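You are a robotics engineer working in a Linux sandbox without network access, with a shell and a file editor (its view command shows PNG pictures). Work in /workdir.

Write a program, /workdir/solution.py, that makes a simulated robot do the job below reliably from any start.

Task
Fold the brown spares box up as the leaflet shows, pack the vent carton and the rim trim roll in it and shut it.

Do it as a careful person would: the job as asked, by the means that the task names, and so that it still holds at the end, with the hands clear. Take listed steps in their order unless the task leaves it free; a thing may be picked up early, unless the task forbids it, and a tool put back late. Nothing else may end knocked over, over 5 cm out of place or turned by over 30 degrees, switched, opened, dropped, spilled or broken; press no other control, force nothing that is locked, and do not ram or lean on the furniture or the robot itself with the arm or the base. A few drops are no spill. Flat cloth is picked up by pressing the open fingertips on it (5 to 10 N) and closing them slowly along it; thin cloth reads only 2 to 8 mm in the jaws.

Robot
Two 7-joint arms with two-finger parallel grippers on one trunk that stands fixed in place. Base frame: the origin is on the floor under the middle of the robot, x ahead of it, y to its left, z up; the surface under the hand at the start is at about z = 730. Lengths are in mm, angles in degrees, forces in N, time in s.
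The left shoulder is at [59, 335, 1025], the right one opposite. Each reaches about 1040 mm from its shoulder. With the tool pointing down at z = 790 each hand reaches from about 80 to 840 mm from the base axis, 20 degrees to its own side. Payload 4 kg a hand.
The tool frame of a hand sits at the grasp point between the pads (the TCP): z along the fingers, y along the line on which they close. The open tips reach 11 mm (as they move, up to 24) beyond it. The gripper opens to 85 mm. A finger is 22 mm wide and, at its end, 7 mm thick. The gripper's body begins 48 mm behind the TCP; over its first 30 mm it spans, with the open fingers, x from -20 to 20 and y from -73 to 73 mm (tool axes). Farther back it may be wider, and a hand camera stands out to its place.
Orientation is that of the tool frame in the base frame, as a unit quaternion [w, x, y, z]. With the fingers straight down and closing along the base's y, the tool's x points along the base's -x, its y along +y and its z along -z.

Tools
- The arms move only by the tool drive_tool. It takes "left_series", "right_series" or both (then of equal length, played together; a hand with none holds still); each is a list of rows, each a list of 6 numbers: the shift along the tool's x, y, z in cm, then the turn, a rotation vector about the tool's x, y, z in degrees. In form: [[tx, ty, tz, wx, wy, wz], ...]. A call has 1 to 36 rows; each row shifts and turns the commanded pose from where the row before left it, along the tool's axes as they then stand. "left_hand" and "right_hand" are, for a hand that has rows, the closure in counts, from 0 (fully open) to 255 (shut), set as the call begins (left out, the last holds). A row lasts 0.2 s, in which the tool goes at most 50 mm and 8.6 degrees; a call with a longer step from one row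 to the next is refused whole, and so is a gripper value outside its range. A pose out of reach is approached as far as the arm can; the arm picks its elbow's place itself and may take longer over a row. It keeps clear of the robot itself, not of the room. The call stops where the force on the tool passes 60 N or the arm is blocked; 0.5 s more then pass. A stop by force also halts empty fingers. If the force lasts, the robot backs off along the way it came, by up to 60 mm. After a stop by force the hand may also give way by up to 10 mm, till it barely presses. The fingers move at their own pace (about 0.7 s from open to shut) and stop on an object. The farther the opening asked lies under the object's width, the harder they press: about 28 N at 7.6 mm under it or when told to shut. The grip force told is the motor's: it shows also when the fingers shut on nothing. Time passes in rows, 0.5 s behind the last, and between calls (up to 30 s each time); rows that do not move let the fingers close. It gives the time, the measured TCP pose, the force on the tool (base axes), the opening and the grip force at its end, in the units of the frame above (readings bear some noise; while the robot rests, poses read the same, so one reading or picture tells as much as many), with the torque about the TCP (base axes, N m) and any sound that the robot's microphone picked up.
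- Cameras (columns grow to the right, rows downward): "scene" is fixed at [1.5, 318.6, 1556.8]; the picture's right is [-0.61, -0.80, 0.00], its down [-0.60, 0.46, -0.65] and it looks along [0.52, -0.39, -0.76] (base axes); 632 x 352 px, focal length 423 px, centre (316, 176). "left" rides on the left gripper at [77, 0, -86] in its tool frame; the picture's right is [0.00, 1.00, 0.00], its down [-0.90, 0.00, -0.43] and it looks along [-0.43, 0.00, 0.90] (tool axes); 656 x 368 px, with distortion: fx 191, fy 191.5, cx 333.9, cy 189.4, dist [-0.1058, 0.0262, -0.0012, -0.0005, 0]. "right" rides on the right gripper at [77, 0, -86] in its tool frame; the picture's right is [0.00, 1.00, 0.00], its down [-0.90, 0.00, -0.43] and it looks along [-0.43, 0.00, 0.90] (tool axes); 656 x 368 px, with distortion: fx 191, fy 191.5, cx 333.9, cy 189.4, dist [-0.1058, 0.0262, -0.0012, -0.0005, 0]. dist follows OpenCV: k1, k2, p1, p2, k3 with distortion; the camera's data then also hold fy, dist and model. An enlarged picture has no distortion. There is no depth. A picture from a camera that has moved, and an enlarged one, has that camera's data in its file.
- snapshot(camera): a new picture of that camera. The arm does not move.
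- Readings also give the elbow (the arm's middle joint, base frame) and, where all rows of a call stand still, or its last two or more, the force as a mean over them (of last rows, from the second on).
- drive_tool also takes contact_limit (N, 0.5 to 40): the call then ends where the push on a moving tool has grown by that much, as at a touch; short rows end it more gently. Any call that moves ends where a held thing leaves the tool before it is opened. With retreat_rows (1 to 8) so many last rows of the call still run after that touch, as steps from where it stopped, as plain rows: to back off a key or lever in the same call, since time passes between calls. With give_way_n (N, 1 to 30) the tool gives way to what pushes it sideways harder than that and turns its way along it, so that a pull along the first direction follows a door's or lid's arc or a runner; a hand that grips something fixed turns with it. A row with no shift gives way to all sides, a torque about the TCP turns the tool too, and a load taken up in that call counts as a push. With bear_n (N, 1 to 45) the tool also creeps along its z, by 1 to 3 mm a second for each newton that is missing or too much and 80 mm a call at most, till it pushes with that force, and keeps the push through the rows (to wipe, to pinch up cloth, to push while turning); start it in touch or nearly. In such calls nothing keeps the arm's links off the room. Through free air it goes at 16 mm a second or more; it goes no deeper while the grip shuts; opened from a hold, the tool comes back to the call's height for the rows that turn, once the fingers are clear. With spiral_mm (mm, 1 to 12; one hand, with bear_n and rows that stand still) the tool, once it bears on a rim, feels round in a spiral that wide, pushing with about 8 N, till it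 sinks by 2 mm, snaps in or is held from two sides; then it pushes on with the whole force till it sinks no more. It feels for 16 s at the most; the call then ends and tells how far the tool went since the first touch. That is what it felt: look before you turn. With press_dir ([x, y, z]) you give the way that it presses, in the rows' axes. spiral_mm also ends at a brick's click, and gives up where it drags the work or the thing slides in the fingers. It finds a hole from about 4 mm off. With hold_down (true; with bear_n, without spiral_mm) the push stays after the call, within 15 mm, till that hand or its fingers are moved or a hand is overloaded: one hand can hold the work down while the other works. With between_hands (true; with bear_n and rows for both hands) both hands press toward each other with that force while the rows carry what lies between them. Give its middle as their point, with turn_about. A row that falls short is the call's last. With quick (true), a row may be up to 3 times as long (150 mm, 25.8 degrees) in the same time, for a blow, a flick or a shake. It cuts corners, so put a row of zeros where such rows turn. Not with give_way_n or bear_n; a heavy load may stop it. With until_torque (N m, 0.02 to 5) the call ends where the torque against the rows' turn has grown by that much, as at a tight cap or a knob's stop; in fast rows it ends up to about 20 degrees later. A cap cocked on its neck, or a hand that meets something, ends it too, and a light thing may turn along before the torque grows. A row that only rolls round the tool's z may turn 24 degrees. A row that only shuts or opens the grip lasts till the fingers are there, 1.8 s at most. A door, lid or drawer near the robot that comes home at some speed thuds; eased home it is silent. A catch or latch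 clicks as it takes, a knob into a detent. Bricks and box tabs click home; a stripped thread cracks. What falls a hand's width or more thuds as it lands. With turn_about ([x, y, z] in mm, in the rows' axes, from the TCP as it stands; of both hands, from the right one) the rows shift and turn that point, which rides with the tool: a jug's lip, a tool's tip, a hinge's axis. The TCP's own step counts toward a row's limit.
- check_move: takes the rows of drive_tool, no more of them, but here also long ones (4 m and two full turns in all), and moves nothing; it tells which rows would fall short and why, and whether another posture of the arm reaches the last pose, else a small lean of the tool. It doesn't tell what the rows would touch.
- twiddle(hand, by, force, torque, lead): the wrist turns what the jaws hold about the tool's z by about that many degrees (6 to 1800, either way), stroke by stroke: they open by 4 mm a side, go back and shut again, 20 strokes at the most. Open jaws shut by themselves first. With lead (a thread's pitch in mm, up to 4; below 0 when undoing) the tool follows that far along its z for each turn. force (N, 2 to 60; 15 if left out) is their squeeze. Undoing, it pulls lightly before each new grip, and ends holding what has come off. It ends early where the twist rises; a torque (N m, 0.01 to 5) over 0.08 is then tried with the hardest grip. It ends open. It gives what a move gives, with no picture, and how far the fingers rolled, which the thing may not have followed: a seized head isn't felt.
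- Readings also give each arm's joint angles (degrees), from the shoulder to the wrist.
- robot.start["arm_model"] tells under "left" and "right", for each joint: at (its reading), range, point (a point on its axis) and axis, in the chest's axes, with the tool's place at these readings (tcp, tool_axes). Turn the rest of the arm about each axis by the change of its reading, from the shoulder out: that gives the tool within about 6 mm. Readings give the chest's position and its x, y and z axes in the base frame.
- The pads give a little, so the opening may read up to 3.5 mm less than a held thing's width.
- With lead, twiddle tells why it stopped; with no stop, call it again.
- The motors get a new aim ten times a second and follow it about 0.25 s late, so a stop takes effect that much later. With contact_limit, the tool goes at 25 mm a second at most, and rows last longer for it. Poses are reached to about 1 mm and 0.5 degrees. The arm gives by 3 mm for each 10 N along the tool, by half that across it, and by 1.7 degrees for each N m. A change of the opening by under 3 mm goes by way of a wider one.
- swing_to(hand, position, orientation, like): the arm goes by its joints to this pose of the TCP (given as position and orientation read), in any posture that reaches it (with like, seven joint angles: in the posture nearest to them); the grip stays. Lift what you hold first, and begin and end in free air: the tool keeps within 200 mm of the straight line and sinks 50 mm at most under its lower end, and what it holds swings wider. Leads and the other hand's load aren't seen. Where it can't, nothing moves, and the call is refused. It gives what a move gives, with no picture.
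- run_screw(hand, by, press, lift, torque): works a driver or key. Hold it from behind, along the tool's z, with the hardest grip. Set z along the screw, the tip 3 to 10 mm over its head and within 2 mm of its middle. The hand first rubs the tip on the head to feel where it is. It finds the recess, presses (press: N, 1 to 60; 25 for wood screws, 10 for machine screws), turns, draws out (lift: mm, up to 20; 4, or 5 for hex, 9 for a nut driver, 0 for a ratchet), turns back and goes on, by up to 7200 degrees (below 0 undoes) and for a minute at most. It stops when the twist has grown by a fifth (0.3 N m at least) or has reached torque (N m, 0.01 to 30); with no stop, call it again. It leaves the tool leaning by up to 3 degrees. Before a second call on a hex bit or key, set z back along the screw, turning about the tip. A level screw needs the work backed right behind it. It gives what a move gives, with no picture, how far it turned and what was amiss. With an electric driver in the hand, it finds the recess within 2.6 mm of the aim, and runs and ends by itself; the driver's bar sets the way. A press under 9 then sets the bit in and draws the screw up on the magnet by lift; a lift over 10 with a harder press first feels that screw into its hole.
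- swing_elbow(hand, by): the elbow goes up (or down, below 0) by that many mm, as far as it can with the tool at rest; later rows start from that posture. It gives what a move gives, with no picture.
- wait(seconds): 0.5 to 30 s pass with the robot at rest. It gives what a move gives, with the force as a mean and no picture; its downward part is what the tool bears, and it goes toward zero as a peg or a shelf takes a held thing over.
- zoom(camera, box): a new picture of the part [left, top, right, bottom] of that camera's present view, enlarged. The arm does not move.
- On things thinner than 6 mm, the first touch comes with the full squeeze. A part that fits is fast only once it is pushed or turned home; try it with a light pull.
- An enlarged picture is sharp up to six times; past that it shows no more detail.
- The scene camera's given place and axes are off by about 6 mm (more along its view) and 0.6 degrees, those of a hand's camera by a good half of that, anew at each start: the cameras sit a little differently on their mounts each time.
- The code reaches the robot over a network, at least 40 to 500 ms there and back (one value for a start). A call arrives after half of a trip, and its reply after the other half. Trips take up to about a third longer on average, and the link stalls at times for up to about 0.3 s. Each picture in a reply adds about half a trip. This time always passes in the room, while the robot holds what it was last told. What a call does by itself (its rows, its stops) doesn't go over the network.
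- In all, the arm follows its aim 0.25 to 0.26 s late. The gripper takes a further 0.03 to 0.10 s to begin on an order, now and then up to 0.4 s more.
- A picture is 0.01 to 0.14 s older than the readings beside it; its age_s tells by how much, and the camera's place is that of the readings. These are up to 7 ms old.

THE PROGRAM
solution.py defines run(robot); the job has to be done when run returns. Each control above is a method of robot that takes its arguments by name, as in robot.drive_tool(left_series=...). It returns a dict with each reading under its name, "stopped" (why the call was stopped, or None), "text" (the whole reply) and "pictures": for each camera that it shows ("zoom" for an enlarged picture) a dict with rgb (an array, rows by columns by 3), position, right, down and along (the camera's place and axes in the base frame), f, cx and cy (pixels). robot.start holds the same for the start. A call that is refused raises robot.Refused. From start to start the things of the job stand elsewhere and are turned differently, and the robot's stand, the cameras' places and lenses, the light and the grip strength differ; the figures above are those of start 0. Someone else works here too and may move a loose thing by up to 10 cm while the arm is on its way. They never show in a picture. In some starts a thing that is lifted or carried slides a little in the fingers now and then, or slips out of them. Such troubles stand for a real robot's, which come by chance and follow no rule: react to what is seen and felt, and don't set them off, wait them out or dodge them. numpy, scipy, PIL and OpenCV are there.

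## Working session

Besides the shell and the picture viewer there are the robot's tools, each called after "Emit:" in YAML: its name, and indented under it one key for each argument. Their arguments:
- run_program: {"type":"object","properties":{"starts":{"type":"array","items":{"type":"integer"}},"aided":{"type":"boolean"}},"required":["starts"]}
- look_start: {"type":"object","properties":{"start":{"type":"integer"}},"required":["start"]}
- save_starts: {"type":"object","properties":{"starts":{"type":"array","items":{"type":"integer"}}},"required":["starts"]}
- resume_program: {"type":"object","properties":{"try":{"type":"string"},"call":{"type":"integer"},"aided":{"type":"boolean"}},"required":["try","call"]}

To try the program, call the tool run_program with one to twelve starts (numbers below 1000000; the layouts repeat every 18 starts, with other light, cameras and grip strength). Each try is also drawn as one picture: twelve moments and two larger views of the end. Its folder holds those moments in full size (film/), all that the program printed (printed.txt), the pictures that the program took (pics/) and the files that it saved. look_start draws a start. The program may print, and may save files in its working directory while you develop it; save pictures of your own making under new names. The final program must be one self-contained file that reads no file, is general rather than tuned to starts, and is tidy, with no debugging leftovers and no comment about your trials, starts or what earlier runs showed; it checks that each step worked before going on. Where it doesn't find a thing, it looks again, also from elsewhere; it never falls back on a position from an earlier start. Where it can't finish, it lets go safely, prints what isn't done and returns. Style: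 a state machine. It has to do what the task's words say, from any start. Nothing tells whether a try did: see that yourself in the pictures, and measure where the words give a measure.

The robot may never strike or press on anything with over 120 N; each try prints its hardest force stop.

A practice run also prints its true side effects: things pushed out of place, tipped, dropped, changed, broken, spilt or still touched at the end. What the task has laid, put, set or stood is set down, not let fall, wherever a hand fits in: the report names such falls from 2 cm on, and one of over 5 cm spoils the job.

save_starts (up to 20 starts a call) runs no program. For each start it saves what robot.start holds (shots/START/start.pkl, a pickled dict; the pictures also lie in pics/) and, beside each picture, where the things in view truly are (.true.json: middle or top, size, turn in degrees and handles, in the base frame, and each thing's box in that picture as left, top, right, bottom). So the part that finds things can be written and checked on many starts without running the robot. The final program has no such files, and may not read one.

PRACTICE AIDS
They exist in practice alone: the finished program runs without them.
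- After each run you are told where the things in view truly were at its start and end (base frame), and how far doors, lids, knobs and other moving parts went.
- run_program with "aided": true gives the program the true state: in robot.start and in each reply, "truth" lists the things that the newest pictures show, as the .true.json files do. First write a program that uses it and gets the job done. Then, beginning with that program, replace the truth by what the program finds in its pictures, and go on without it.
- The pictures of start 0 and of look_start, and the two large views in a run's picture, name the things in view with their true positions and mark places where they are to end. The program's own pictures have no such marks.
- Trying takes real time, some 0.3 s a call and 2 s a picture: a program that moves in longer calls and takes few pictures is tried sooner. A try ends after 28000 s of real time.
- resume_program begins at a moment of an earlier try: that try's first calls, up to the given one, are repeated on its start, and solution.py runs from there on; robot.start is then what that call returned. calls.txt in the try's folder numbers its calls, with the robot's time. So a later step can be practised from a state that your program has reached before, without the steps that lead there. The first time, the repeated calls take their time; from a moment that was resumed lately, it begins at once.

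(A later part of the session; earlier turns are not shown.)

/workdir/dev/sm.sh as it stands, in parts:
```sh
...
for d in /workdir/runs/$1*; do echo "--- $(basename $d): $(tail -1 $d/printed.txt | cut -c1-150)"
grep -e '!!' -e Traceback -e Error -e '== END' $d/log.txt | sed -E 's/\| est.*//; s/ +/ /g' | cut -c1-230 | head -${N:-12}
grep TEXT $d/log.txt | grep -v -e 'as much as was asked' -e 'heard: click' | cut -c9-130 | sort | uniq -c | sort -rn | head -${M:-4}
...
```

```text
truly, at the start (base frame, mm): brown spares box middle [477.0, -307.0, 731.0], turned 35.0 degrees; vent carton middle [401.0, 122.0, 744.0], turned 129.0 degrees; brown spares box inside top [476.0, -306.0, 733.0], turned 35.0 degrees; rim trim roll middle [531.0, 2.0, 740.0], turned 153.0 degrees; brown spares box front wall middle [536.0, -393.0, 731.0], turned to -0.0 degrees (shut 90.0, open 0.0); brown spares box wall top middle [551.0, -414.0, 731.0], turned to -0.0 degrees (shut 90.0, open 0.0); brown spares box inner wall middle [565.0, -435.0, 731.0], turned to 0.0 degrees (shut 90.0, open 0.0); brown spares box left front ear middle [440.0, -463.0, 731.0], turned to -0.0 degrees (shut 90.0, open 0.0); brown spares box left side middle [379.0, -375.0, 731.0], turned to 0.0 degrees (shut 90.0, open 0.0); brown spares box right front ear middle [635.0, -327.0, 731.0], turned to -0.0 degrees (shut 90.0, open 0.0); brown spares box right side middle [575.0, -239.0, 731.0], turned to 0.0 degrees (shut 90.0, open 0.0); brown spares box back wall middle [417.0, -222.0, 731.0], turned to -0.0 degrees (shut 90.0, open 0.0); brown spares box left back ear middle [320.0, -290.0, 731.0], turned to 0.0 degrees (shut 90.0, open 0.0); brown spares box right back ear middle [515.0, -154.0, 731.0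], turned to 0.0 degrees (shut 90.0, open 0.0); brown spares box lid middle [361.0, -140.0, 731.0], turned to -0.0 degrees (shut 90.0, open 0.0); spares box leaflet middle [771.0, -170.0, 863.0], turned -82.0 degrees
truly, at the end (base frame, mm): brown spares box inside top [431.0, -107.0, 733.0], turned 0.0 degrees; brown spares box wall top middle [432.0, -188.0, 777.0], turned to 87.1 degrees (shut 90.0, open 0.0); brown spares box lid flap middle [432.0, -179.0, 758.0], turned to 86.5 degrees (shut 90.0, open 0.0); brown spares box front wall middle [432.0, -191.0, 754.0], turned to 89.3 degrees (shut 90.0, open 0.0); brown spares box inner wall middle [432.0, -184.0, 755.0], turned to 92.0 degrees (shut 90.0, open 0.0); brown spares box back wall middle [431.0, -26.0, 754.0], turned to 87.2 degrees (shut 90.0, open 0.0); brown spares box lid middle [431.0, -102.0, 776.0], turned to 93.0 degrees (shut 90.0, open 0.0); brown spares box right side middle [528.0, -108.0, 754.0], turned to 89.2 degrees (shut 90.0, open 0.0); brown spares box left lid wing middle [341.0, -105.0, 759.0], turned to 96.9 degrees (shut 90.0, open 0.0); brown spares box left side middle [334.0, -110.0, 754.0], turned to 89.2 degrees (shut 90.0, open 0.0); spares box leaflet middle [771.0, -170.0, 863.0], turned -82.0 degrees
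truly, parts that move: brown spares box front wall turns from 90 (shut) to 0 (open) degrees: -0 at the start, -0.1 to 92.1 on the way, 89.3 at the end; brown spares box wall top turns from 90 (shut) to 0 (open) degrees: -0 at the start, -0 to 90.2 on the way, 87.1 at the end; brown spares box inner wall turns from 90 (shut) to 0 (open) degrees: 0 at the start, 0 to 123.2 on the way, 92 at the end; brown spares box left front ear turns from 90 (shut) to 0 (open) degrees: -0 at the start, -26.5 to 165.9 on the way, 89.6 at the end; brown spares box left side turns from 90 (shut) to 0 (open) degrees: 0 at the start, 0 to 145.5 on the way, 89.2 at the end; brown spares box right front ear turns from 90 (shut) to 0 (open) degrees: -0 at the start, -27.9 to 162.3 on the way, 89.6 at the end; brown spares box right side turns from 90 (shut) to 0 (open) degrees: 0 at the start, 0 to 146.5 on the way, 89.2 at the end; brown spares box back wall turns from 90 (shut) to 0 (open) degrees: -0 at the start, -1.9 to 90.6 on the way, 87.2 at the end
fold the far side: the things are not where the work needs them
roll the front wall: the front wall is not locked
roll the front wall: the things are not where the work needs them
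shut the lid: the box is hard to reach
The box is packed and shut.

start 62: the program ran to its end; ended at 764 s after 348 calls; force stops 0; side effects: none; picture: runs/058_start62/film.png
truly, at the start (base frame, mm): brown spares box middle [406.0, -138.0, 731.0], turned -164.0 degrees; vent carton middle [295.0, 118.0, 744.0], turned -123.0 degrees; brown spares box inside top [406.0, -140.0, 733.0], turned -164.0 degrees; rim trim roll middle [556.0, 107.0, 740.0], turned 48.0 degrees; brown spares box left back ear middle [549.0, -205.0, 731.0], turned to 0.0 degrees (shut 90.0, open 0.0); spares box leaflet middle [720.0, -200.0, 863.0], turned -87.0 degrees; brown spares box back wall middle [435.0, -239.0, 731.0], turned to -0.0 degrees (shut 90.0, open 0.0); brown spares box left side middle [520.0, -105.0, 731.0], turned to 0.0 degrees (shut 90.0, open 0.0); brown spares box left lid wing middle [568.0, -306.0, 731.0], turned to 0.0 degrees (shut 90.0, open 0.0); brown spares box lid middle [462.0, -334.0, 731.0], turned to 0.0 degrees (shut 90.0, open 0.0); brown spares box right back ear middle [320.0, -271.0, 731.0], turned to 0.0 degrees (shut 90.0, open 0.0); brown spares box right lid wing middle [358.0, -367.0, 731.0], turned to 0.0 degrees (shut 90.0, open 0.0); brown spares box left front ear middle [490.0, -3.0, 731.0], turned to -0.0 degrees (shut 90.0, open 0.0); brown spares box lid flap middle [489.0, -424.0, 731.0], turned to 0.0 degrees (shut 90.0, open 0.0); brown spares box right side middle [291.0, -172.0, 731.0], turned to 0.0 degrees (shut 90.0, open 0.0); brown spares box front wall middle [376.0, -38.0, 731.0], turned to -0.0 degrees (shut 90.0, open 0.0)
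truly, at the end (base frame, mm): brown spares box inside top [428.0, -193.0, 733.0], turned -179.0 degrees; brown spares box wall top middle [426.0, -113.0, 776.0], turned to 93.4 degrees (shut 90.0, open 0.0); brown spares box front wall middle [426.0, -109.0, 754.0], turned to 89.4 degrees (shut 90.0, open 0.0); brown spares box inner wall middle [426.0, -116.0, 754.0], turned to 85.7 degrees (shut 90.0, open 0.0); brown spares box lid flap middle [427.0, -121.0, 754.0], turned to 85.3 degrees (shut 90.0, open 0.0); brown spares box back wall middle [429.0, -274.0, 754.0], turned to 87.3 degrees (shut 90.0, open 0.0); brown spares box lid middle [428.0, -198.0, 774.0], turned to 94.3 degrees (shut 90.0, open 0.0); brown spares box left side middle [524.0, -189.0, 754.0], turned to 89.7 degrees (shut 90.0, open 0.0); brown spares box right lid wing middle [338.0, -198.0, 757.0], turned to 97.6 degrees (shut 90.0, open 0.0); brown spares box right side middle [331.0, -193.0, 754.0], turned to 89.7 degrees (shut 90.0, open 0.0); spares box leaflet middle [720.0, -200.0, 863.0], turned -87.0 degrees
truly, parts that move: brown spares box left back ear turns from 90 (shut) to 0 (open) degrees: 0 at the start, -27.7 to 163.2 on the way, 89.4 at the end; brown spares box back wall turns from 90 (shut) to 0 (open) degrees: -0 at the start, -2 to 90.6 on the way, 87.3 at the end; brown spares box left side turns from 90 (shut) to 0 (open) degrees: 0 at the start, 0 to 145.9 on the way, 89.7 at the end; brown spares box left lid wing turns from 90 (shut) to 0 (open) degrees: 0 at the start, 0 to 172 on the way, 97.7 at the end; brown spares box lid turns from 90 (shut) to 0 (open) degrees: 0 at the start, -0.2 to 94.3 on the way, 94.3 at the end; brown spares box right back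 ear turns from 90 (shut) to 0 (open) degrees: 0 at the start, -27.9 to 163 on the way, 89.4 at the end; brown spares box right lid wing turns from 90 (shut) to 0 (open) degrees: 0 at the start, 0 to 172 on the way, 97.6 at the end; brown spares box left front ear turns from 90 (shut) to 0 (open) degrees: -0 at the start, -27.7 to 161.9 on the way, 89.6 at the end
fold the far side: the things are not where the work needs them
The box is packed and shut.

start 63: the program ran to its end; ended at 781 s after 461 calls; force stops 0; side effects: none; picture: runs/058_start63/film.png
truly, at the start (base frame, mm): brown spares box middle [417.0, -218.0, 731.0], turned 0.0 degrees; vent carton middle [295.0, 208.0, 744.0], turned -58.0 degrees; brown spares box inside top [417.0, -216.0, 733.0], turned 0.0 degrees; rim trim roll middle [468.0, 261.0, 740.0], turned 7.0 degrees; brown spares box right side middle [536.0, -218.0, 731.0], turned to 0.0 degrees (shut 90.0, open 0.0); brown spares box right front ear middle [536.0, -324.0, 731.0], turned to -0.0 degrees (shut 90.0, open 0.0); brown spares box right back ear middle [535.0, -114.0, 731.0], turned to 0.0 degrees (shut 90.0, open 0.0); brown spares box front wall middle [417.0, -322.0, 731.0], turned to -0.0 degrees (shut 90.0, open 0.0); brown spares box back wall middle [416.0, -114.0, 731.0], turned to -0.0 degrees (shut 90.0, open 0.0); brown spares box wall top middle [417.0, -348.0, 731.0], turned to -0.0 degrees (shut 90.0, open 0.0); brown spares box inner wall middle [418.0, -374.0, 731.0], turned to 0.0 degrees (shut 90.0, open 0.0); brown spares box left side middle [298.0, -219.0, 731.0], turned to 0.0 degrees (shut 90.0, open 0.0); brown spares box right lid wing middle [525.0, -11.0,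 731.0], turned to 0.0 degrees (shut 90.0, open 0.0); brown spares box lid middle [416.0, -15.0, 731.0], turned to 0.0 degrees (shut 90.0, open 0.0); brown spares box left front ear middle [298.0, -325.0, 731.0], turned to -0.0 degrees (shut 90.0, open 0.0); brown spares box left back ear middle [297.0, -115.0, 731.0], turned to 0.0 degrees (shut 90.0, open 0.0)
truly, at the end (base frame, mm): brown spares box middle [410.0, -120.0, 731.0], turned 0.0 degrees; brown spares box inside top [410.0, -118.0, 733.0], turned 0.0 degrees; brown spares box wall top middle [410.0, -198.0, 777.0], turned to 85.4 degrees (shut 90.0, open 0.0); brown spares box front wall middle [410.0, -201.0, 754.0], turned to 89.4 degrees (shut 90.0, open 0.0); brown spares box lid flap middle [410.0, -190.0, 756.0], turned to 86.2 degrees (shut 90.0, open 0.0); brown spares box inner wall middle [410.0, -194.0, 755.0], turned to 93.7 degrees (shut 90.0, open 0.0); brown spares box back wall middle [410.0, -37.0, 754.0], turned to 87.3 degrees (shut 90.0, open 0.0); brown spares box lid middle [410.0, -112.0, 776.0], turned to 93.4 degrees (shut 90.0, open 0.0); brown spares box right side middle [507.0, -119.0, 754.0], turned to 89.3 degrees (shut 90.0, open 0.0); brown spares box left lid wing middle [319.0, -115.0, 758.0], turned to 95.2 degrees (shut 90.0, open 0.0); brown spares box left side middle [313.0, -120.0, 754.0], turned to 89.3 degrees (shut 90.0, open 0.0); spares box leaflet middle [750.0, -55.0, 863.0], turned -96.0 degrees
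truly, parts that move: brown spares box right side turns from 90 (shut) to 0 (open) degrees: 0 at the start, 0 to 146 on the way, 89.3 at the end; brown spares box right front ear turns from 90 (shut) to 0 (open) degrees: -0 at the start, -27.8 to 163.4 on the way, 89.6 at the end; brown spares box right back ear turns from 90 (shut) to 0 (open) degrees: 0 at the start, -27.8 to 163.7 on the way, 89.4 at the end; brown spares box front wall turns from 90 (shut) to 0 (open) degrees: -0 at the start, -0.1 to 92.2 on the way, 89.4 at the end; brown spares box back wall turns from 90 (shut) to 0 (open) degrees: -0 at the start, -2.1 to 90.6 on the way, 87.3 at the end; brown spares box wall top turns from 90 (shut) to 0 (open) degrees: -0 at the start, -0 to 87 on the way, 85.4 at the end; brown spares box inner wall turns from 90 (shut) to 0 (open) degrees: 0 at the start, 0 to 123.3 on the way, 93.7 at the end; brown spares box left side turns from 90 (shut) to 0 (open) degrees: 0 at the start, 0 to 146.3 on the way, 89.3 at the end
fold the far side: the things are not where the work needs them
roll the front wall: the front wall is not locked
roll the front wall: the things are not where the work needs them
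shut the lid: the box is hard to reach
The box is packed and shut.

start 71: the program ran to its end; ended at 701 s after 424 calls; force stops 0; side effects: none; picture: runs/058_start71/film.png
truly, at the start (base frame, mm): brown spares box middle [553.0, -139.0, 731.0], turned -32.0 degrees; vent carton middle [411.0, 188.0, 744.0], turned 5.0 degrees; brown spares box inside top [554.0, -138.0, 733.0], turned -32.0 degrees; rim trim roll middle [419.0, 35.0, 740.0], turned -87.0 degrees; brown spares box front wall middle [499.0, -228.0, 731.0], turned to -0.0 degrees (shut 90.0, open 0.0); brown spares box wall top middle [485.0, -250.0, 731.0], turned to -0.0 degrees (shut 90.0, open 0.0); brown spares box inner wall middle [472.0, -272.0, 731.0], turned to 0.0 degrees (shut 90.0, open 0.0); brown spares box left front ear middle [396.0, -168.0, 731.0], turned to -0.0 degrees (shut 90.0, open 0.0); brown spares box right front ear middle [599.0, -293.0, 731.0], turned to -0.0 degrees (shut 90.0, open 0.0); brown spares box left side middle [452.0, -77.0, 731.0], turned to 0.0 degrees (shut 90.0, open 0.0); brown spares box right side middle [655.0, -202.0, 731.0], turned to 0.0 degrees (shut 90.0, open 0.0); brown spares box back wall middle [608.0, -51.0, 731.0], turned to -0.0 degrees (shut 90.0, open 0.0); brown spares box left back ear middle [506.0, 11.0, 731.0], turned to 0.0 degrees (shut 90.0, open 0.0); brown spares box right back ear middle [709.0, -113.0, 731.0], turned to 0.0 degrees (shut 90.0, open 0.0); brown spares box left lid wing middle [568.0, 93.0, 731.0], turned to 0.0 degrees (shut 90.0, open 0.0); brown spares box lid middle [660.0, 34.0, 731.0], turned to 0.0 degrees (shut 90.0, open 0.0)
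truly, at the end (base frame, mm): brown spares box inside top [431.0, -110.0, 733.0], turned 0.0 degrees; brown spares box wall top middle [431.0, -190.0, 776.0], turned to 92.1 degrees (shut 90.0, open 0.0); brown spares box front wall middle [431.0, -193.0, 754.0], turned to 89.4 degrees (shut 90.0, open 0.0); brown spares box inner wall middle [431.0, -186.0, 754.0], turned to 87.0 degrees (shut 90.0, open 0.0); brown spares box lid flap middle [431.0, -182.0, 755.0], turned to 85.6 degrees (shut 90.0, open 0.0); brown spares box back wall middle [431.0, -29.0, 754.0], turned to 87.3 degrees (shut 90.0, open 0.0); brown spares box lid middle [431.0, -104.0, 775.0], turned to 93.9 degrees (shut 90.0, open 0.0); brown spares box right side middle [528.0, -112.0, 754.0], turned to 89.5 degrees (shut 90.0, open 0.0); brown spares box left lid wing middle [341.0, -107.0, 758.0], turned to 96.0 degrees (shut 90.0, open 0.0); brown spares box left side middle [334.0, -111.0, 754.0], turned to 89.7 degrees (shut 90.0, open 0.0); spares box leaflet middle [870.0, -244.0, 863.0], turned -90.0 degrees
truly, parts that move: brown spares box front wall turns from 90 (shut) to 0 (open) degrees: -0 at the start, -0.1 to 91.7 on the way, 89.4 at the end; brown spares box wall top turns from 90 (shut) to 0 (open) degrees: -0 at the start, -0 to 97.3 on the way, 92.1 at the end; brown spares box inner wall turns from 90 (shut) to 0 (open) degrees: 0 at the start, 0 to 109.8 on the way, 87 at the end; brown spares box left front ear turns from 90 (shut) to 0 (open) degrees: -0 at the start, -27.9 to 162.7 on the way, 89.6 at the end; brown spares box right front ear turns from 90 (shut) to 0 (open) degrees: -0 at the start, -36.9 to 161.3 on the way, 89.6 at the end; brown spares box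 left side turns from 90 (shut) to 0 (open) degrees: 0 at the start, 0 to 146.3 on the way, 89.7 at the end; brown spares box right side turns from 90 (shut) to 0 (open) degrees: 0 at the start, 0 to 148.7 on the way, 89.5 at the end; brown spares box back wall turns from 90 (shut) to 0 (open) degrees: -0 at the start, -1.8 to 90.6 on the way, 87.3 at the end
fold the far side: the things are not where the work needs them
shut the lid: the box is hard to reach
The box is packed and shut.

start 56: the program ran to its end; ended at 712 s after 373 calls; force stops 0; side effects: none; picture: runs/058_start56/film.png
truly, at the start (base frame, mm): brown spares box middle [332.0, -251.0, 731.0], turned -172.0 degrees; vent carton middle [423.0, 69.0, 744.0], turned -100.0 degrees; brown spares box inside top [333.0, -252.0, 733.0], turned -172.0 degrees; rim trim roll middle [508.0, -40.0, 740.0], turned 122.0 degrees; brown spares box left lid wing middle [470.0, -439.0, 731.0], turned to 0.0 degrees (shut 90.0, open 0.0); brown spares box left back ear middle [465.0, -336.0, 731.0], turned to 0.0 degrees (shut 90.0, open 0.0); brown spares box inner wall middle [310.0, -97.0, 731.0], turned to 0.0 degrees (shut 90.0, open 0.0); brown spares box lid middle [361.0, -452.0, 731.0], turned to 0.0 degrees (shut 90.0, open 0.0); brown spares box wall top middle [314.0, -122.0, 731.0], turned to -0.0 degrees (shut 90.0, open 0.0); brown spares box lid flap middle [375.0, -546.0, 731.0], turned to 0.0 degrees (shut 90.0, open 0.0); brown spares box left front ear middle [435.0, -128.0, 731.0], turned to -0.0 degrees (shut 90.0, open 0.0); brown spares box back wall middle [347.0, -354.0, 731.0], turned to -0.0 degrees (shut 90.0, open 0.0); brown spares box front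 wall middle [317.0, -148.0, 731.0], turned to -0.0 degrees (shut 90.0, open 0.0); spares box leaflet middle [730.0, -229.0, 863.0], turned -92.0 degrees; brown spares box left side middle [450.0, -234.0, 731.0], turned to 0.0 degrees (shut 90.0, open 0.0); brown spares box right front ear middle [199.0, -162.0, 731.0], turned to -0.0 degrees (shut 90.0, open 0.0)
truly, at the end (base frame, mm): brown spares box inside top [437.0, -190.0, 733.0], turned -178.0 degrees; brown spares box wall top middle [435.0, -110.0, 776.0], turned to 93.7 degrees (shut 90.0, open 0.0); brown spares box front wall middle [435.0, -106.0, 754.0], turned to 89.4 degrees (shut 90.0, open 0.0); brown spares box inner wall middle [435.0, -114.0, 754.0], turned to 85.4 degrees (shut 90.0, open 0.0); brown spares box lid flap middle [435.0, -118.0, 754.0], turned to 85.5 degrees (shut 90.0, open 0.0); brown spares box back wall middle [440.0, -271.0, 754.0], turned to 87.3 degrees (shut 90.0, open 0.0); brown spares box lid middle [438.0, -195.0, 775.0], turned to 94.1 degrees (shut 90.0, open 0.0); brown spares box left side middle [534.0, -185.0, 754.0], turned to 89.6 degrees (shut 90.0, open 0.0); brown spares box right lid wing middle [348.0, -196.0, 757.0], turned to 96.8 degrees (shut 90.0, open 0.0); brown spares box right side middle [341.0, -192.0, 754.0], turned to 89.8 degrees (shut 90.0, open 0.0); spares box leaflet middle [730.0, -229.0, 863.0], turned -92.0 degrees
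truly, parts that move: brown spares box left lid wing turns from 90 (shut) to 0 (open) degrees: 0 at the start, 0 to 172 on the way, 96.7 at the end; brown spares box left back ear turns from 90 (shut) to 0 (open) degrees: 0 at the start, -27.1 to 162.4 on the way, 89.4 at the end; brown spares box inner wall turns from 90 (shut) to 0 (open) degrees: 0 at the start, 0 to 109.2 on the way, 85.4 at the end; brown spares box lid turns from 90 (shut) to 0 (open) degrees: 0 at the start, -0.2 to 94.1 on the way, 94.1 at the end; brown spares box wall top turns from 90 (shut) to 0 (open) degrees: -0 at the start, -0 to 97.5 on the way, 93.7 at the end; brown spares box lid flap turns from 90 (shut) to 0 (open) degrees: 0 at the start, 0 to 104.4 on the way, 85.5 at the end; brown spares box left front ear turns from 90 (shut) to 0 (open) degrees: -0 at the start, -27.2 to 164.5 on the way, 89.6 at the end; brown spares box back wall turns from 90 (shut) to 0 (open) degrees: -0 at the start, -2 to 90.6 on the way, 87.3 at the end
fold the far side: the things are not where the work needs them
The box is packed and shut.

start 57: the program ran to its end; ended at 597 s after 349 calls; force stops 0; side effects: spares box front is still touched; spares box inner is still touched; picture: runs/058_start57/film.png
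truly, at the start (base frame, mm): brown spares box middle [407.0, -40.0, 731.0], turned 164.0 degrees; vent carton middle [268.0, 222.0, 744.0], turned -85.0 degrees; brown spares box inside top [406.0, -41.0, 733.0], turned 164.0 degrees; rim trim roll middle [452.0, 286.0, 740.0], turned -134.0 degrees; brown spares box left back ear middle [492.0, -172.0, 731.0], turned to 0.0 degrees (shut 90.0, open 0.0); spares box leaflet middle [709.0, -102.0, 863.0], turned -99.0 degrees; brown spares box left side middle [521.0, -73.0, 731.0], turned to 0.0 degrees (shut 90.0, open 0.0); brown spares box left lid wing middle [455.0, -268.0, 731.0], turned to 0.0 degrees (shut 90.0, open 0.0); brown spares box back wall middle [378.0, -140.0, 731.0], turned to -0.0 degrees (shut 90.0, open 0.0); brown spares box lid middle [351.0, -235.0, 731.0], turned to 0.0 degrees (shut 90.0, open 0.0); brown spares box left front ear middle [551.0, 30.0, 731.0], turned to -0.0 degrees (shut 90.0, open 0.0); brown spares box front wall middle [436.0, 61.0, 731.0], turned to -0.0 degrees (shut 90.0, open 0.0); brown spares box inner wall middle [450.0, 110.0, 731.0], turned to 0.0 degrees (shut 90.0, open 0.0); brown spares box wall top middle [443.0, 86.0, 731.0], turned to -0.0 degrees (shut 90.0, open 0.0); brown spares box lid flap middle [324.0, -326.0, 731.0], turned to 0.0 degrees (shut 90.0, open 0.0); brown spares box right back ear middle [264.0, -106.0, 731.0], turned to 0.0 degrees (shut 90.0, open 0.0)
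truly, at the end (base frame, mm): brown spares box middle [427.0, 162.0, 903.0], turned -178.0 degrees; vent carton middle [328.0, 305.0, 744.0], turned -175.0 degrees; brown spares box inside top [427.0, 160.0, 903.0], turned -178.0 degrees; rim trim roll middle [539.0, 290.0, 740.0], turned -134.0 degrees; brown spares box wall top middle [437.0, 205.0, 988.0], turned to 47.3 degrees (shut 90.0, open 0.0); brown spares box front wall middle [434.0, 219.0, 968.0], turned to 84.9 degrees (shut 90.0, open 0.0); brown spares box inner wall middle [435.0, 198.0, 967.0], turned to 93.9 degrees (shut 90.0, open 0.0); brown spares box right front ear middle [366.0, 213.0, 975.0], turned to 89.2 degrees (shut 90.0, open 0.0); brown spares box right side middle [334.0, 147.0, 935.0], turned to 88.8 degrees (shut 90.0, open 0.0); brown spares box left side middle [526.0, 152.0, 909.0], turned to 88.8 degrees (shut 90.0, open 0.0); brown spares box right back ear middle [355.0, 80.0, 887.0], turned to 83.5 degrees (shut 90.0, open 0.0); brown spares box left back ear middle [497.0, 84.0, 867.0], turned to 82.0 degrees (shut 90.0, open 0.0); brown spares box back wall middle [422.0, 75.0, 846.0], turned to 2.1 degrees (shut 90.0, open 0.0); brown spares box lid middle [417.0, -10.0, 796.0], turned to 2.1 degrees (shut 90.0, open 0.0); brown spares box right lid wing middle [309.0, -16.0, 810.0], turned to 0.3 degrees (shut 90.0, open 0.0); brown spares box lid flap middle [413.0, -93.0, 750.0], turned to 1.8 degrees (shut 90.0, open 0.0)
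truly, parts that move: brown spares box left back ear turns from 90 (shut) to 0 (open) degrees: 0 at the start, -27.9 to 161.8 on the way, 82 at the end; brown spares box left side turns from 90 (shut) to 0 (open) degrees: 0 at the start, 0 to 146.6 on the way, 88.8 at the end; brown spares box left lid wing turns from 90 (shut) to 0 (open) degrees: 0 at the start, 0 to 1.5 on the way, 1.3 at the end; brown spares box back wall turns from 90 (shut) to 0 (open) degrees: -0 at the start, -3.9 to 2.3 on the way, 2.1 at the end; brown spares box lid turns from 90 (shut) to 0 (open) degrees: 0 at the start, -1.6 to 2.6 on the way, 2.1 at the end; brown spares box left front ear turns from 90 (shut) to 0 (open) degrees: -0 at the start, -27.9 to 162.6 on the way, 89.2 at the end; brown spares box front wall turns from 90 (shut) to 0 (open) degrees: -0 at the start, -0.1 to 91.7 on the way, 84.9 at the end; brown spares box inner wall turns from 90 (shut) to 0 (open) degrees: 0 at the start, 0 to 121.4 on the way, 93.9 at the end
fold the far side: the things are not where the work needs them
roll the front wall: the front wall is not locked
roll the front wall: the things are not where the work needs them
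roll the front wall: stopped in row 3 (left hand): the held thing left the tool; the commanded pose is now the measured one
roll the front wall: stopped in row 4 (left hand): the held thing left the tool; the commanded pose is now the measured one
roll the front wall: stopped in row 7 (left hand): the held thing left the tool; the commanded pose is now the measured one
roll the front wall: the box is not to be seen
Not done: roll the front wall, fold the far wing, fold the near wing, fold the flap, raise the back wall, pack the vent carton, pack the rim trim roll, shut the lid

start 54: the program ran to its end; ended at 660 s after 352 calls; force stops 0; side effects: none; picture: runs/058_start54/film.png
truly, at the start (base frame, mm): brown spares box middle [526.0, -147.0, 731.0], turned -162.0 degrees; vent carton middle [483.0, 134.0, 744.0], turned -38.0 degrees; brown spares box inside top [527.0, -148.0, 733.0], turned -162.0 degrees; rim trim roll middle [363.0, 76.0, 740.0], turned 39.0 degrees; brown spares box right back ear middle [445.0, -282.0, 731.0], turned to 0.0 degrees (shut 90.0, open 0.0); brown spares box back wall middle [558.0, -246.0, 731.0], turned to -0.0 degrees (shut 90.0, open 0.0); brown spares box right side middle [413.0, -183.0, 731.0], turned to 0.0 degrees (shut 90.0, open 0.0); brown spares box right lid wing middle [486.0, -377.0, 731.0], turned to 0.0 degrees (shut 90.0, open 0.0); brown spares box lid middle [589.0, -340.0, 731.0], turned to 0.0 degrees (shut 90.0, open 0.0); brown spares box left back ear middle [671.0, -209.0, 731.0], turned to 0.0 degrees (shut 90.0, open 0.0); brown spares box right front ear middle [380.0, -82.0, 731.0], turned to -0.0 degrees (shut 90.0, open 0.0); brown spares box front wall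 middle [494.0, -48.0, 731.0], turned to -0.0 degrees (shut 90.0, open 0.0); brown spares box lid flap middle [618.0, -430.0, 731.0], turned to 0.0 degrees (shut 90.0, open 0.0); brown spares box left side middle [640.0, -110.0, 731.0], turned to 0.0 degrees (shut 90.0, open 0.0); brown spares box left lid wing middle [693.0, -310.0, 731.0], turned to 0.0 degrees (shut 90.0, open 0.0); brown spares box inner wall middle [479.0, 1.0, 731.0], turned to 0.0 degrees (shut 90.0, open 0.0)
truly, at the end (base frame, mm): brown spares box inside top [500.0, -140.0, 733.0], turned -177.0 degrees; brown spares box wall top middle [496.0, -60.0, 776.0], turned to 94.7 degrees (shut 90.0, open 0.0); brown spares box front wall middle [496.0, -57.0, 754.0], turned to 89.4 degrees (shut 90.0, open 0.0); brown spares box lid flap middle [496.0, -68.0, 755.0], turned to 85.7 degrees (shut 90.0, open 0.0); brown spares box inner wall middle [496.0, -64.0, 754.0], turned to 84.4 degrees (shut 90.0, open 0.0); brown spares box back wall middle [504.0, -221.0, 754.0], turned to 87.3 degrees (shut 90.0, open 0.0); brown spares box lid middle [500.0, -145.0, 775.0], turned to 93.9 degrees (shut 90.0, open 0.0); brown spares box left side middle [596.0, -134.0, 754.0], turned to 89.8 degrees (shut 90.0, open 0.0); brown spares box right lid wing middle [410.0, -147.0, 758.0], turned to 96.8 degrees (shut 90.0, open 0.0); brown spares box right side middle [403.0, -143.0, 754.0], turned to 89.8 degrees (shut 90.0, open 0.0); spares box leaflet middle [836.0, -244.0, 863.0], turned -93.0 degrees
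truly, parts that move: brown spares box right back ear turns from 90 (shut) to 0 (open) degrees: 0 at the start, -32.8 to 163.3 on the way, 89.4 at the end; brown spares box back wall turns from 90 (shut) to 0 (open) degrees: -0 at the start, -2 to 90.6 on the way, 87.3 at the end; brown spares box right side turns from 90 (shut) to 0 (open) degrees: 0 at the start, 0 to 147.7 on the way, 89.8 at the end; brown spares box right lid wing turns from 90 (shut) to 0 (open) degrees: 0 at the start, 0 to 171.1 on the way, 96.8 at the end; brown spares box lid turns from 90 (shut) to 0 (open) degrees: 0 at the start, -1.1 to 93.9 on the way, 93.9 at the end; brown spares box left back ear turns from 90 (shut) to 0 (open) degrees: 0 at the start, -27.7 to 162.6 on the way, 89.4 at the end; brown spares box right front ear turns from 90 (shut) to 0 (open) degrees: -0 at the start, -32.9 to 163.6 on the way, 89.6 at the end; brown spares box front wall turns from 90 (shut) to 0 (open) degrees: -0 at the start, -0.1 to 91.4 on the way, 89.4 at the end
fold the far side: the things are not where the work needs them
The box is packed and shut.

start 55: the program ran to its end; ended at 755 s after 393 calls; force stops 0; side effects: none; picture: runs/058_start55/film.png
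truly, at the start (base frame, mm): brown spares box middle [492.0, -99.0, 731.0], turned -168.0 degrees; vent carton middle [487.0, 254.0, 744.0], turned -104.0 degrees; brown spares box inside top [492.0, -100.0, 733.0], turned -168.0 degrees; rim trim roll middle [557.0, 155.0, 740.0], turned 30.0 degrees; brown spares box back wall middle [514.0, -201.0, 731.0], turned to -0.0 degrees (shut 90.0, open 0.0); brown spares box lid middle [534.0, -298.0, 731.0], turned to 0.0 degrees (shut 90.0, open 0.0); brown spares box left back ear middle [630.0, -175.0, 731.0], turned to 0.0 degrees (shut 90.0, open 0.0); brown spares box right back ear middle [397.0, -225.0, 731.0], turned to 0.0 degrees (shut 90.0, open 0.0); brown spares box left side middle [609.0, -74.0, 731.0], turned to 0.0 degrees (shut 90.0, open 0.0); brown spares box right side middle [376.0, -124.0, 731.0], turned to 0.0 degrees (shut 90.0, open 0.0); brown spares box left lid wing middle [642.0, -278.0, 731.0], turned to 0.0 degrees (shut 90.0, open 0.0); brown spares box right lid wing middle [428.0, -323.0, 731.0], turned to 0.0 degrees (shut 90.0, open 0.0); brown spares box front wall middle [470.0, 3.0, 731.0], turned to -0.0 degrees (shut 90.0, open 0.0); brown spares box lid flap middle [554.0, -390.0, 731.0], turned to 0.0 degrees (shut 90.0, open 0.0); brown spares box wall top middle [465.0, 29.0, 731.0], turned to -0.0 degrees (shut 90.0, open 0.0); brown spares box left front ear middle [586.0, 30.0, 731.0], turned to -0.0 degrees (shut 90.0, open 0.0)
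truly, at the end (base frame, mm): brown spares box inside top [488.0, -114.0, 733.0], turned -178.0 degrees; brown spares box wall top middle [486.0, -34.0, 777.0], turned to 87.7 degrees (shut 90.0, open 0.0); brown spares box front wall middle [485.0, -30.0, 754.0], turned to 89.3 degrees (shut 90.0, open 0.0); brown spares box lid flap middle [486.0, -42.0, 756.0], turned to 86.1 degrees (shut 90.0, open 0.0); brown spares box inner wall middle [486.0, -38.0, 755.0], turned to 91.4 degrees (shut 90.0, open 0.0); brown spares box back wall middle [491.0, -195.0, 754.0], turned to 87.3 degrees (shut 90.0, open 0.0); brown spares box lid middle [488.0, -119.0, 775.0], turned to 93.5 degrees (shut 90.0, open 0.0); brown spares box left side middle [585.0, -109.0, 754.0], turned to 89.3 degrees (shut 90.0, open 0.0); brown spares box right lid wing middle [399.0, -120.0, 758.0], turned to 97.5 degrees (shut 90.0, open 0.0); brown spares box right side middle [391.0, -115.0, 754.0], turned to 89.3 degrees (shut 90.0, open 0.0); spares box leaflet middle [849.0, -109.0, 863.0], turned -96.0 degrees
truly, parts that move: brown spares box back wall turns from 90 (shut) to 0 (open) degrees: -0 at the start, -2.1 to 90.6 on the way, 87.3 at the end; brown spares box lid turns from 90 (shut) to 0 (open) degrees: 0 at the start, -1.4 to 93.5 on the way, 93.5 at the end; brown spares box left back ear turns from 90 (shut) to 0 (open) degrees: 0 at the start, -27.9 to 163.5 on the way, 89.4 at the end; brown spares box right back ear turns from 90 (shut) to 0 (open) degrees: 0 at the start, -26.3 to 164.2 on the way, 89.4 at the end; brown spares box left side turns from 90 (shut) to 0 (open) degrees: 0 at the start, 0 to 146.5 on the way, 89.3 at the end; brown spares box right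 side turns from 90 (shut) to 0 (open) degrees: 0 at the start, 0 to 145.5 on the way, 89.3 at the end; brown spares box left lid wing turns from 90 (shut) to 0 (open) degrees: 0 at the start, 0 to 172 on the way, 98.4 at the end; brown spares box right lid wing turns from 90 (shut) to 0 (open) degrees: 0 at the start, 0 to 172 on the way, 97.5 at the end
fold the far side: the things are not where the work needs them
roll the front wall: the inner wall did not come down
The box is packed and shut.

start 58: the program ran to its end; ended at 730 s after 348 calls; force stops 0; side effects: none; picture: runs/058_start58/film.png
truly, at the start (base frame, mm): brown spares box middle [466.0, -7.0, 731.0], turned 174.0 degrees; vent carton middle [385.0, 251.0, 744.0], turned 99.0 degrees; brown spares box inside top [466.0, -9.0, 733.0], turned 174.0 degrees; rim trim roll middle [594.0, 234.0, 740.0], turned 11.0 degrees; brown spares box left back ear middle [574.0, -123.0, 731.0], turned to 0.0 degrees (shut 90.0, open 0.0); brown spares box left side middle [585.0, -19.0, 731.0], turned to 0.0 degrees (shut 90.0, open 0.0); brown spares box back wall middle [456.0, -111.0, 731.0], turned to -0.0 degrees (shut 90.0, open 0.0); brown spares box left lid wing middle [554.0, -224.0, 731.0], turned to 0.0 degrees (shut 90.0, open 0.0); spares box leaflet middle [777.0, -168.0, 863.0], turned -94.0 degrees; brown spares box lid middle [446.0, -210.0, 731.0], turned to 0.0 degrees (shut 90.0, open 0.0); brown spares box left front ear middle [595.0, 87.0, 731.0], turned to -0.0 degrees (shut 90.0, open 0.0); brown spares box front wall middle [477.0, 96.0, 731.0], turned to -0.0 degrees (shut 90.0, open 0.0); brown spares box right back ear middle [337.0, -98.0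, 731.0], turned to 0.0 degrees (shut 90.0, open 0.0); brown spares box wall top middle [479.0, 122.0, 731.0], turned to -0.0 degrees (shut 90.0, open 0.0); brown spares box right side middle [348.0, 5.0, 731.0], turned to 0.0 degrees (shut 90.0, open 0.0); brown spares box inner wall middle [482.0, 147.0, 731.0], turned to 0.0 degrees (shut 90.0, open 0.0)
truly, at the end (base frame, mm): brown spares box inside top [461.0, -11.0, 733.0], turned -179.0 degrees; brown spares box wall top middle [460.0, 69.0, 776.0], turned to 92.3 degrees (shut 90.0, open 0.0); brown spares box front wall middle [460.0, 73.0, 754.0], turned to 89.4 degrees (shut 90.0, open 0.0); brown spares box inner wall middle [460.0, 66.0, 754.0], turned to 86.8 degrees (shut 90.0, open 0.0); brown spares box lid flap middle [460.0, 61.0, 755.0], turned to 85.6 degrees (shut 90.0, open 0.0); brown spares box back wall middle [462.0, -92.0, 754.0], turned to 87.3 degrees (shut 90.0, open 0.0); brown spares box lid middle [461.0, -16.0, 775.0], turned to 94.0 degrees (shut 90.0, open 0.0); brown spares box left side middle [558.0, -8.0, 754.0], turned to 89.5 degrees (shut 90.0, open 0.0); brown spares box right lid wing middle [371.0, -15.0, 757.0], turned to 97.4 degrees (shut 90.0, open 0.0); brown spares box right side middle [364.0, -11.0, 754.0], turned to 89.4 degrees (shut 90.0, open 0.0); spares box leaflet middle [777.0, -168.0, 863.0], turned -94.0 degrees
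truly, parts that move: brown spares box left back ear turns from 90 (shut) to 0 (open) degrees: 0 at the start, -27.9 to 160.5 on the way, 89.4 at the end; brown spares box left side turns from 90 (shut) to 0 (open) degrees: 0 at the start, 0 to 146.4 on the way, 89.5 at the end; brown spares box back wall turns from 90 (shut) to 0 (open) degrees: -0 at the start, -2.2 to 90.6 on the way, 87.3 at the end; brown spares box left lid wing turns from 90 (shut) to 0 (open) degrees: 0 at the start, 0 to 172 on the way, 97.4 at the end; brown spares box lid turns from 90 (shut) to 0 (open) degrees: 0 at the start, -1.2 to 94 on the way, 94 at the end; brown spares box left front ear turns from 90 (shut) to 0 (open) degrees: -0 at the start, -27.9 to 163 on the way, 89.6 at the end; brown spares box front wall turns from 90 (shut) to 0 (open) degrees: -0 at the start, -0.1 to 91.4 on the way, 89.4 at the end; brown spares box right back ear turns from 90 (shut) to 0 (open) degrees: 0 at the start, -27.8 to 163.7 on the way, 89.4 at the end
fold the far side: the things are not where the work needs them
The box is packed and shut.
```

```bash
cd /workdir; for r in 056 058; do for d in runs/${r}_start*; do echo "$(basename $d) $(grep -m1 '== .*roll the front wall' $d/log.txt | sed -E 's/\| est.*//; s/.*wall \|//' | cut -c1-120) :: $(grep -c pinch_front $d/log.txt) $(grep -c '!!.*\(wall\|held\)' $d/log.txt) end $(grep '== END' $d/log.txt | grep -o 'WT=[0-9]* IW=[0-9]*')"; done; done
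```

```text
056_start19  NS=83 FS=83 NFE=87 FFE=87 NBE=86 FBE=90 box [484.0, -99.0, 731.0] -179.0 0  :: 10 0 end WT=95 IW=84
056_start22  NS=83 FS=83 NFE=86 FFE=87 NBE=86 FBE=85 box [459.0, -10.0, 731.0] 179.0 0  :: 9 1 end WT=94 IW=86
056_start25  NS=82 FS=81 NFE=87 FFE=89 NBE=87 FBE=86 box [477.0, -90.0, 731.0] -180.0 0  :: 8 0 end WT=93 IW=86
056_start27  NS=82 FS=88 NFE=85 FFE=50 NBE=86 FBE=86 box [432.0, -130.0, 731.0] -10.0 0  :: 8 0 end WT=92 IW=87
056_start28  NS=82 FS=81 NFE=86 FFE=88 NBE=86 FBE=86 box [491.0, -141.0, 731.0] 179.0 0  :: 8 0 end WT=94 IW=85
056_start29  NS=83 FS=82 NFE=86 FFE=89 NBE=86 FBE=85 box [512.0, -121.0, 731.0] 179.0 0  :: 8 0 end WT=94 IW=85
056_start30  NS=84 FS=82 NFE=87 FFE=86 NBE=89 FBE=86 box [528.0, -83.0, 731.0] 179.0 0  :: 10 1 end WT=94 IW=85
056_start33  NS=82 FS=82 NFE=90 FFE=87 NBE=87 FBE=87 box [445.0, -189.0, 731.0] -180.0 0  :: 8 0 end WT=93 IW=86
056_start34  NS=88 FS=81 NFE=50 FFE=90 NBE=87 FBE=86 box [487.0, -109.0, 731.0] -172.0 0  :: 8 0 end WT=94 IW=85
056_start41  NS=81 FS=83 NFE=90 FFE=86 NBE=88 FBE=87 NW=1 FWg=1 box [369.0, 56.0, 731.0] -180.0 0  :: 8 0 end WT=95 IW=84
056_start42  NS=83 FS=82 NFE=86 FFE=86 NBE=84 FBE=86 NW=1 box [444.0, -120.0, 731.0] 9.0 0  :: 0 0 end 
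056_start53  NS=83 FS=82 NFE=84 FFE=89 NBE=85 FBE=86 FWg=1 box [457.0, -78.0, 732.0] -1.0 0  :: 9 0 end WT=94 IW=85
058_start41  NS=79 FS=80 NFE=85 FFE=85 NBE=84 FBE=84 NW=1 FWg=1 FL=1? box [368.0, 66.0, 731.0] 180.0 0  :: 11 0 end WT=93 IW=86
058_start42  NS=80 FS=80 NFE=84 FFE=84 NBE=86 FBE=87 NW=1 box [438.0, -129.0, 731.0] 0.0 0  :: 8 0 end WT=93 IW=86
058_start54  NS=81 FS=77 NFE=84 FFE=87 NBE=84 FBE=84 box [496.0, -141.0, 731.0] -179.0 0  :: 8 0 end WT=95 IW=84
058_start55  NS=80 FS=79 NFE=88 FFE=87 NBE=85 FBE=85 box [487.0, -102.0, 731.0] -179.0 0  :: 33 1 end WT=88 IW=91
058_start56  NS=82 FS=79 NFE=90 FFE=86 NBE=86 FBE=84 box [437.0, -192.0, 731.0] -179.0 0  :: 10 0 end WT=94 IW=85
058_start57  NS=78 FS=80 NFE=83 FFE=83 NBE=85 FBE=83 box [390.0, 70.0, 731.0] 179.0 0  :: 31 4 end WT=47 IW=94
058_start58  NS=80 FS=80 NFE=88 FFE=85 NBE=85 FBE=84 box [460.0, -11.0, 731.0] 179.0 0  :: 8 0 end WT=92 IW=87
058_start59  NS=80 FS=80 NFE=85 FFE=85 NBE=85 FBE=86 NW=1 FWg=1 box [368.0, 57.0, 731.0] -180.0 0  :: 9 0 end WT=88 IW=91
058_start60  NS=78 FS=78 NFE=87 FFE=86 NBE=84 FBE=87 NW=1 box [437.0, -127.0, 731.0] 0.0 0  :: 18 1 end WT=87 IW=92
058_start62  NS=80 FS=78 NFE=89 FFE=85 NBE=88 FBE=86 box [425.0, -192.0, 731.0] -179.0 0  :: 9 0 end WT=93 IW=86
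058_start63  NS=78 FS=80 NFE=87 FFE=84 NBE=84 FBE=84 box [429.0, -146.0, 731.0] 0.0 0  :: 17 1 end WT=85 IW=94
058_start71  NS=81 FS=79 NFE=83 FFE=84 NBE=83 FBE=85 FWg=1 box [457.0, -78.0, 731.0] -1.0 0  :: 8 0 end WT=92 IW=87
```

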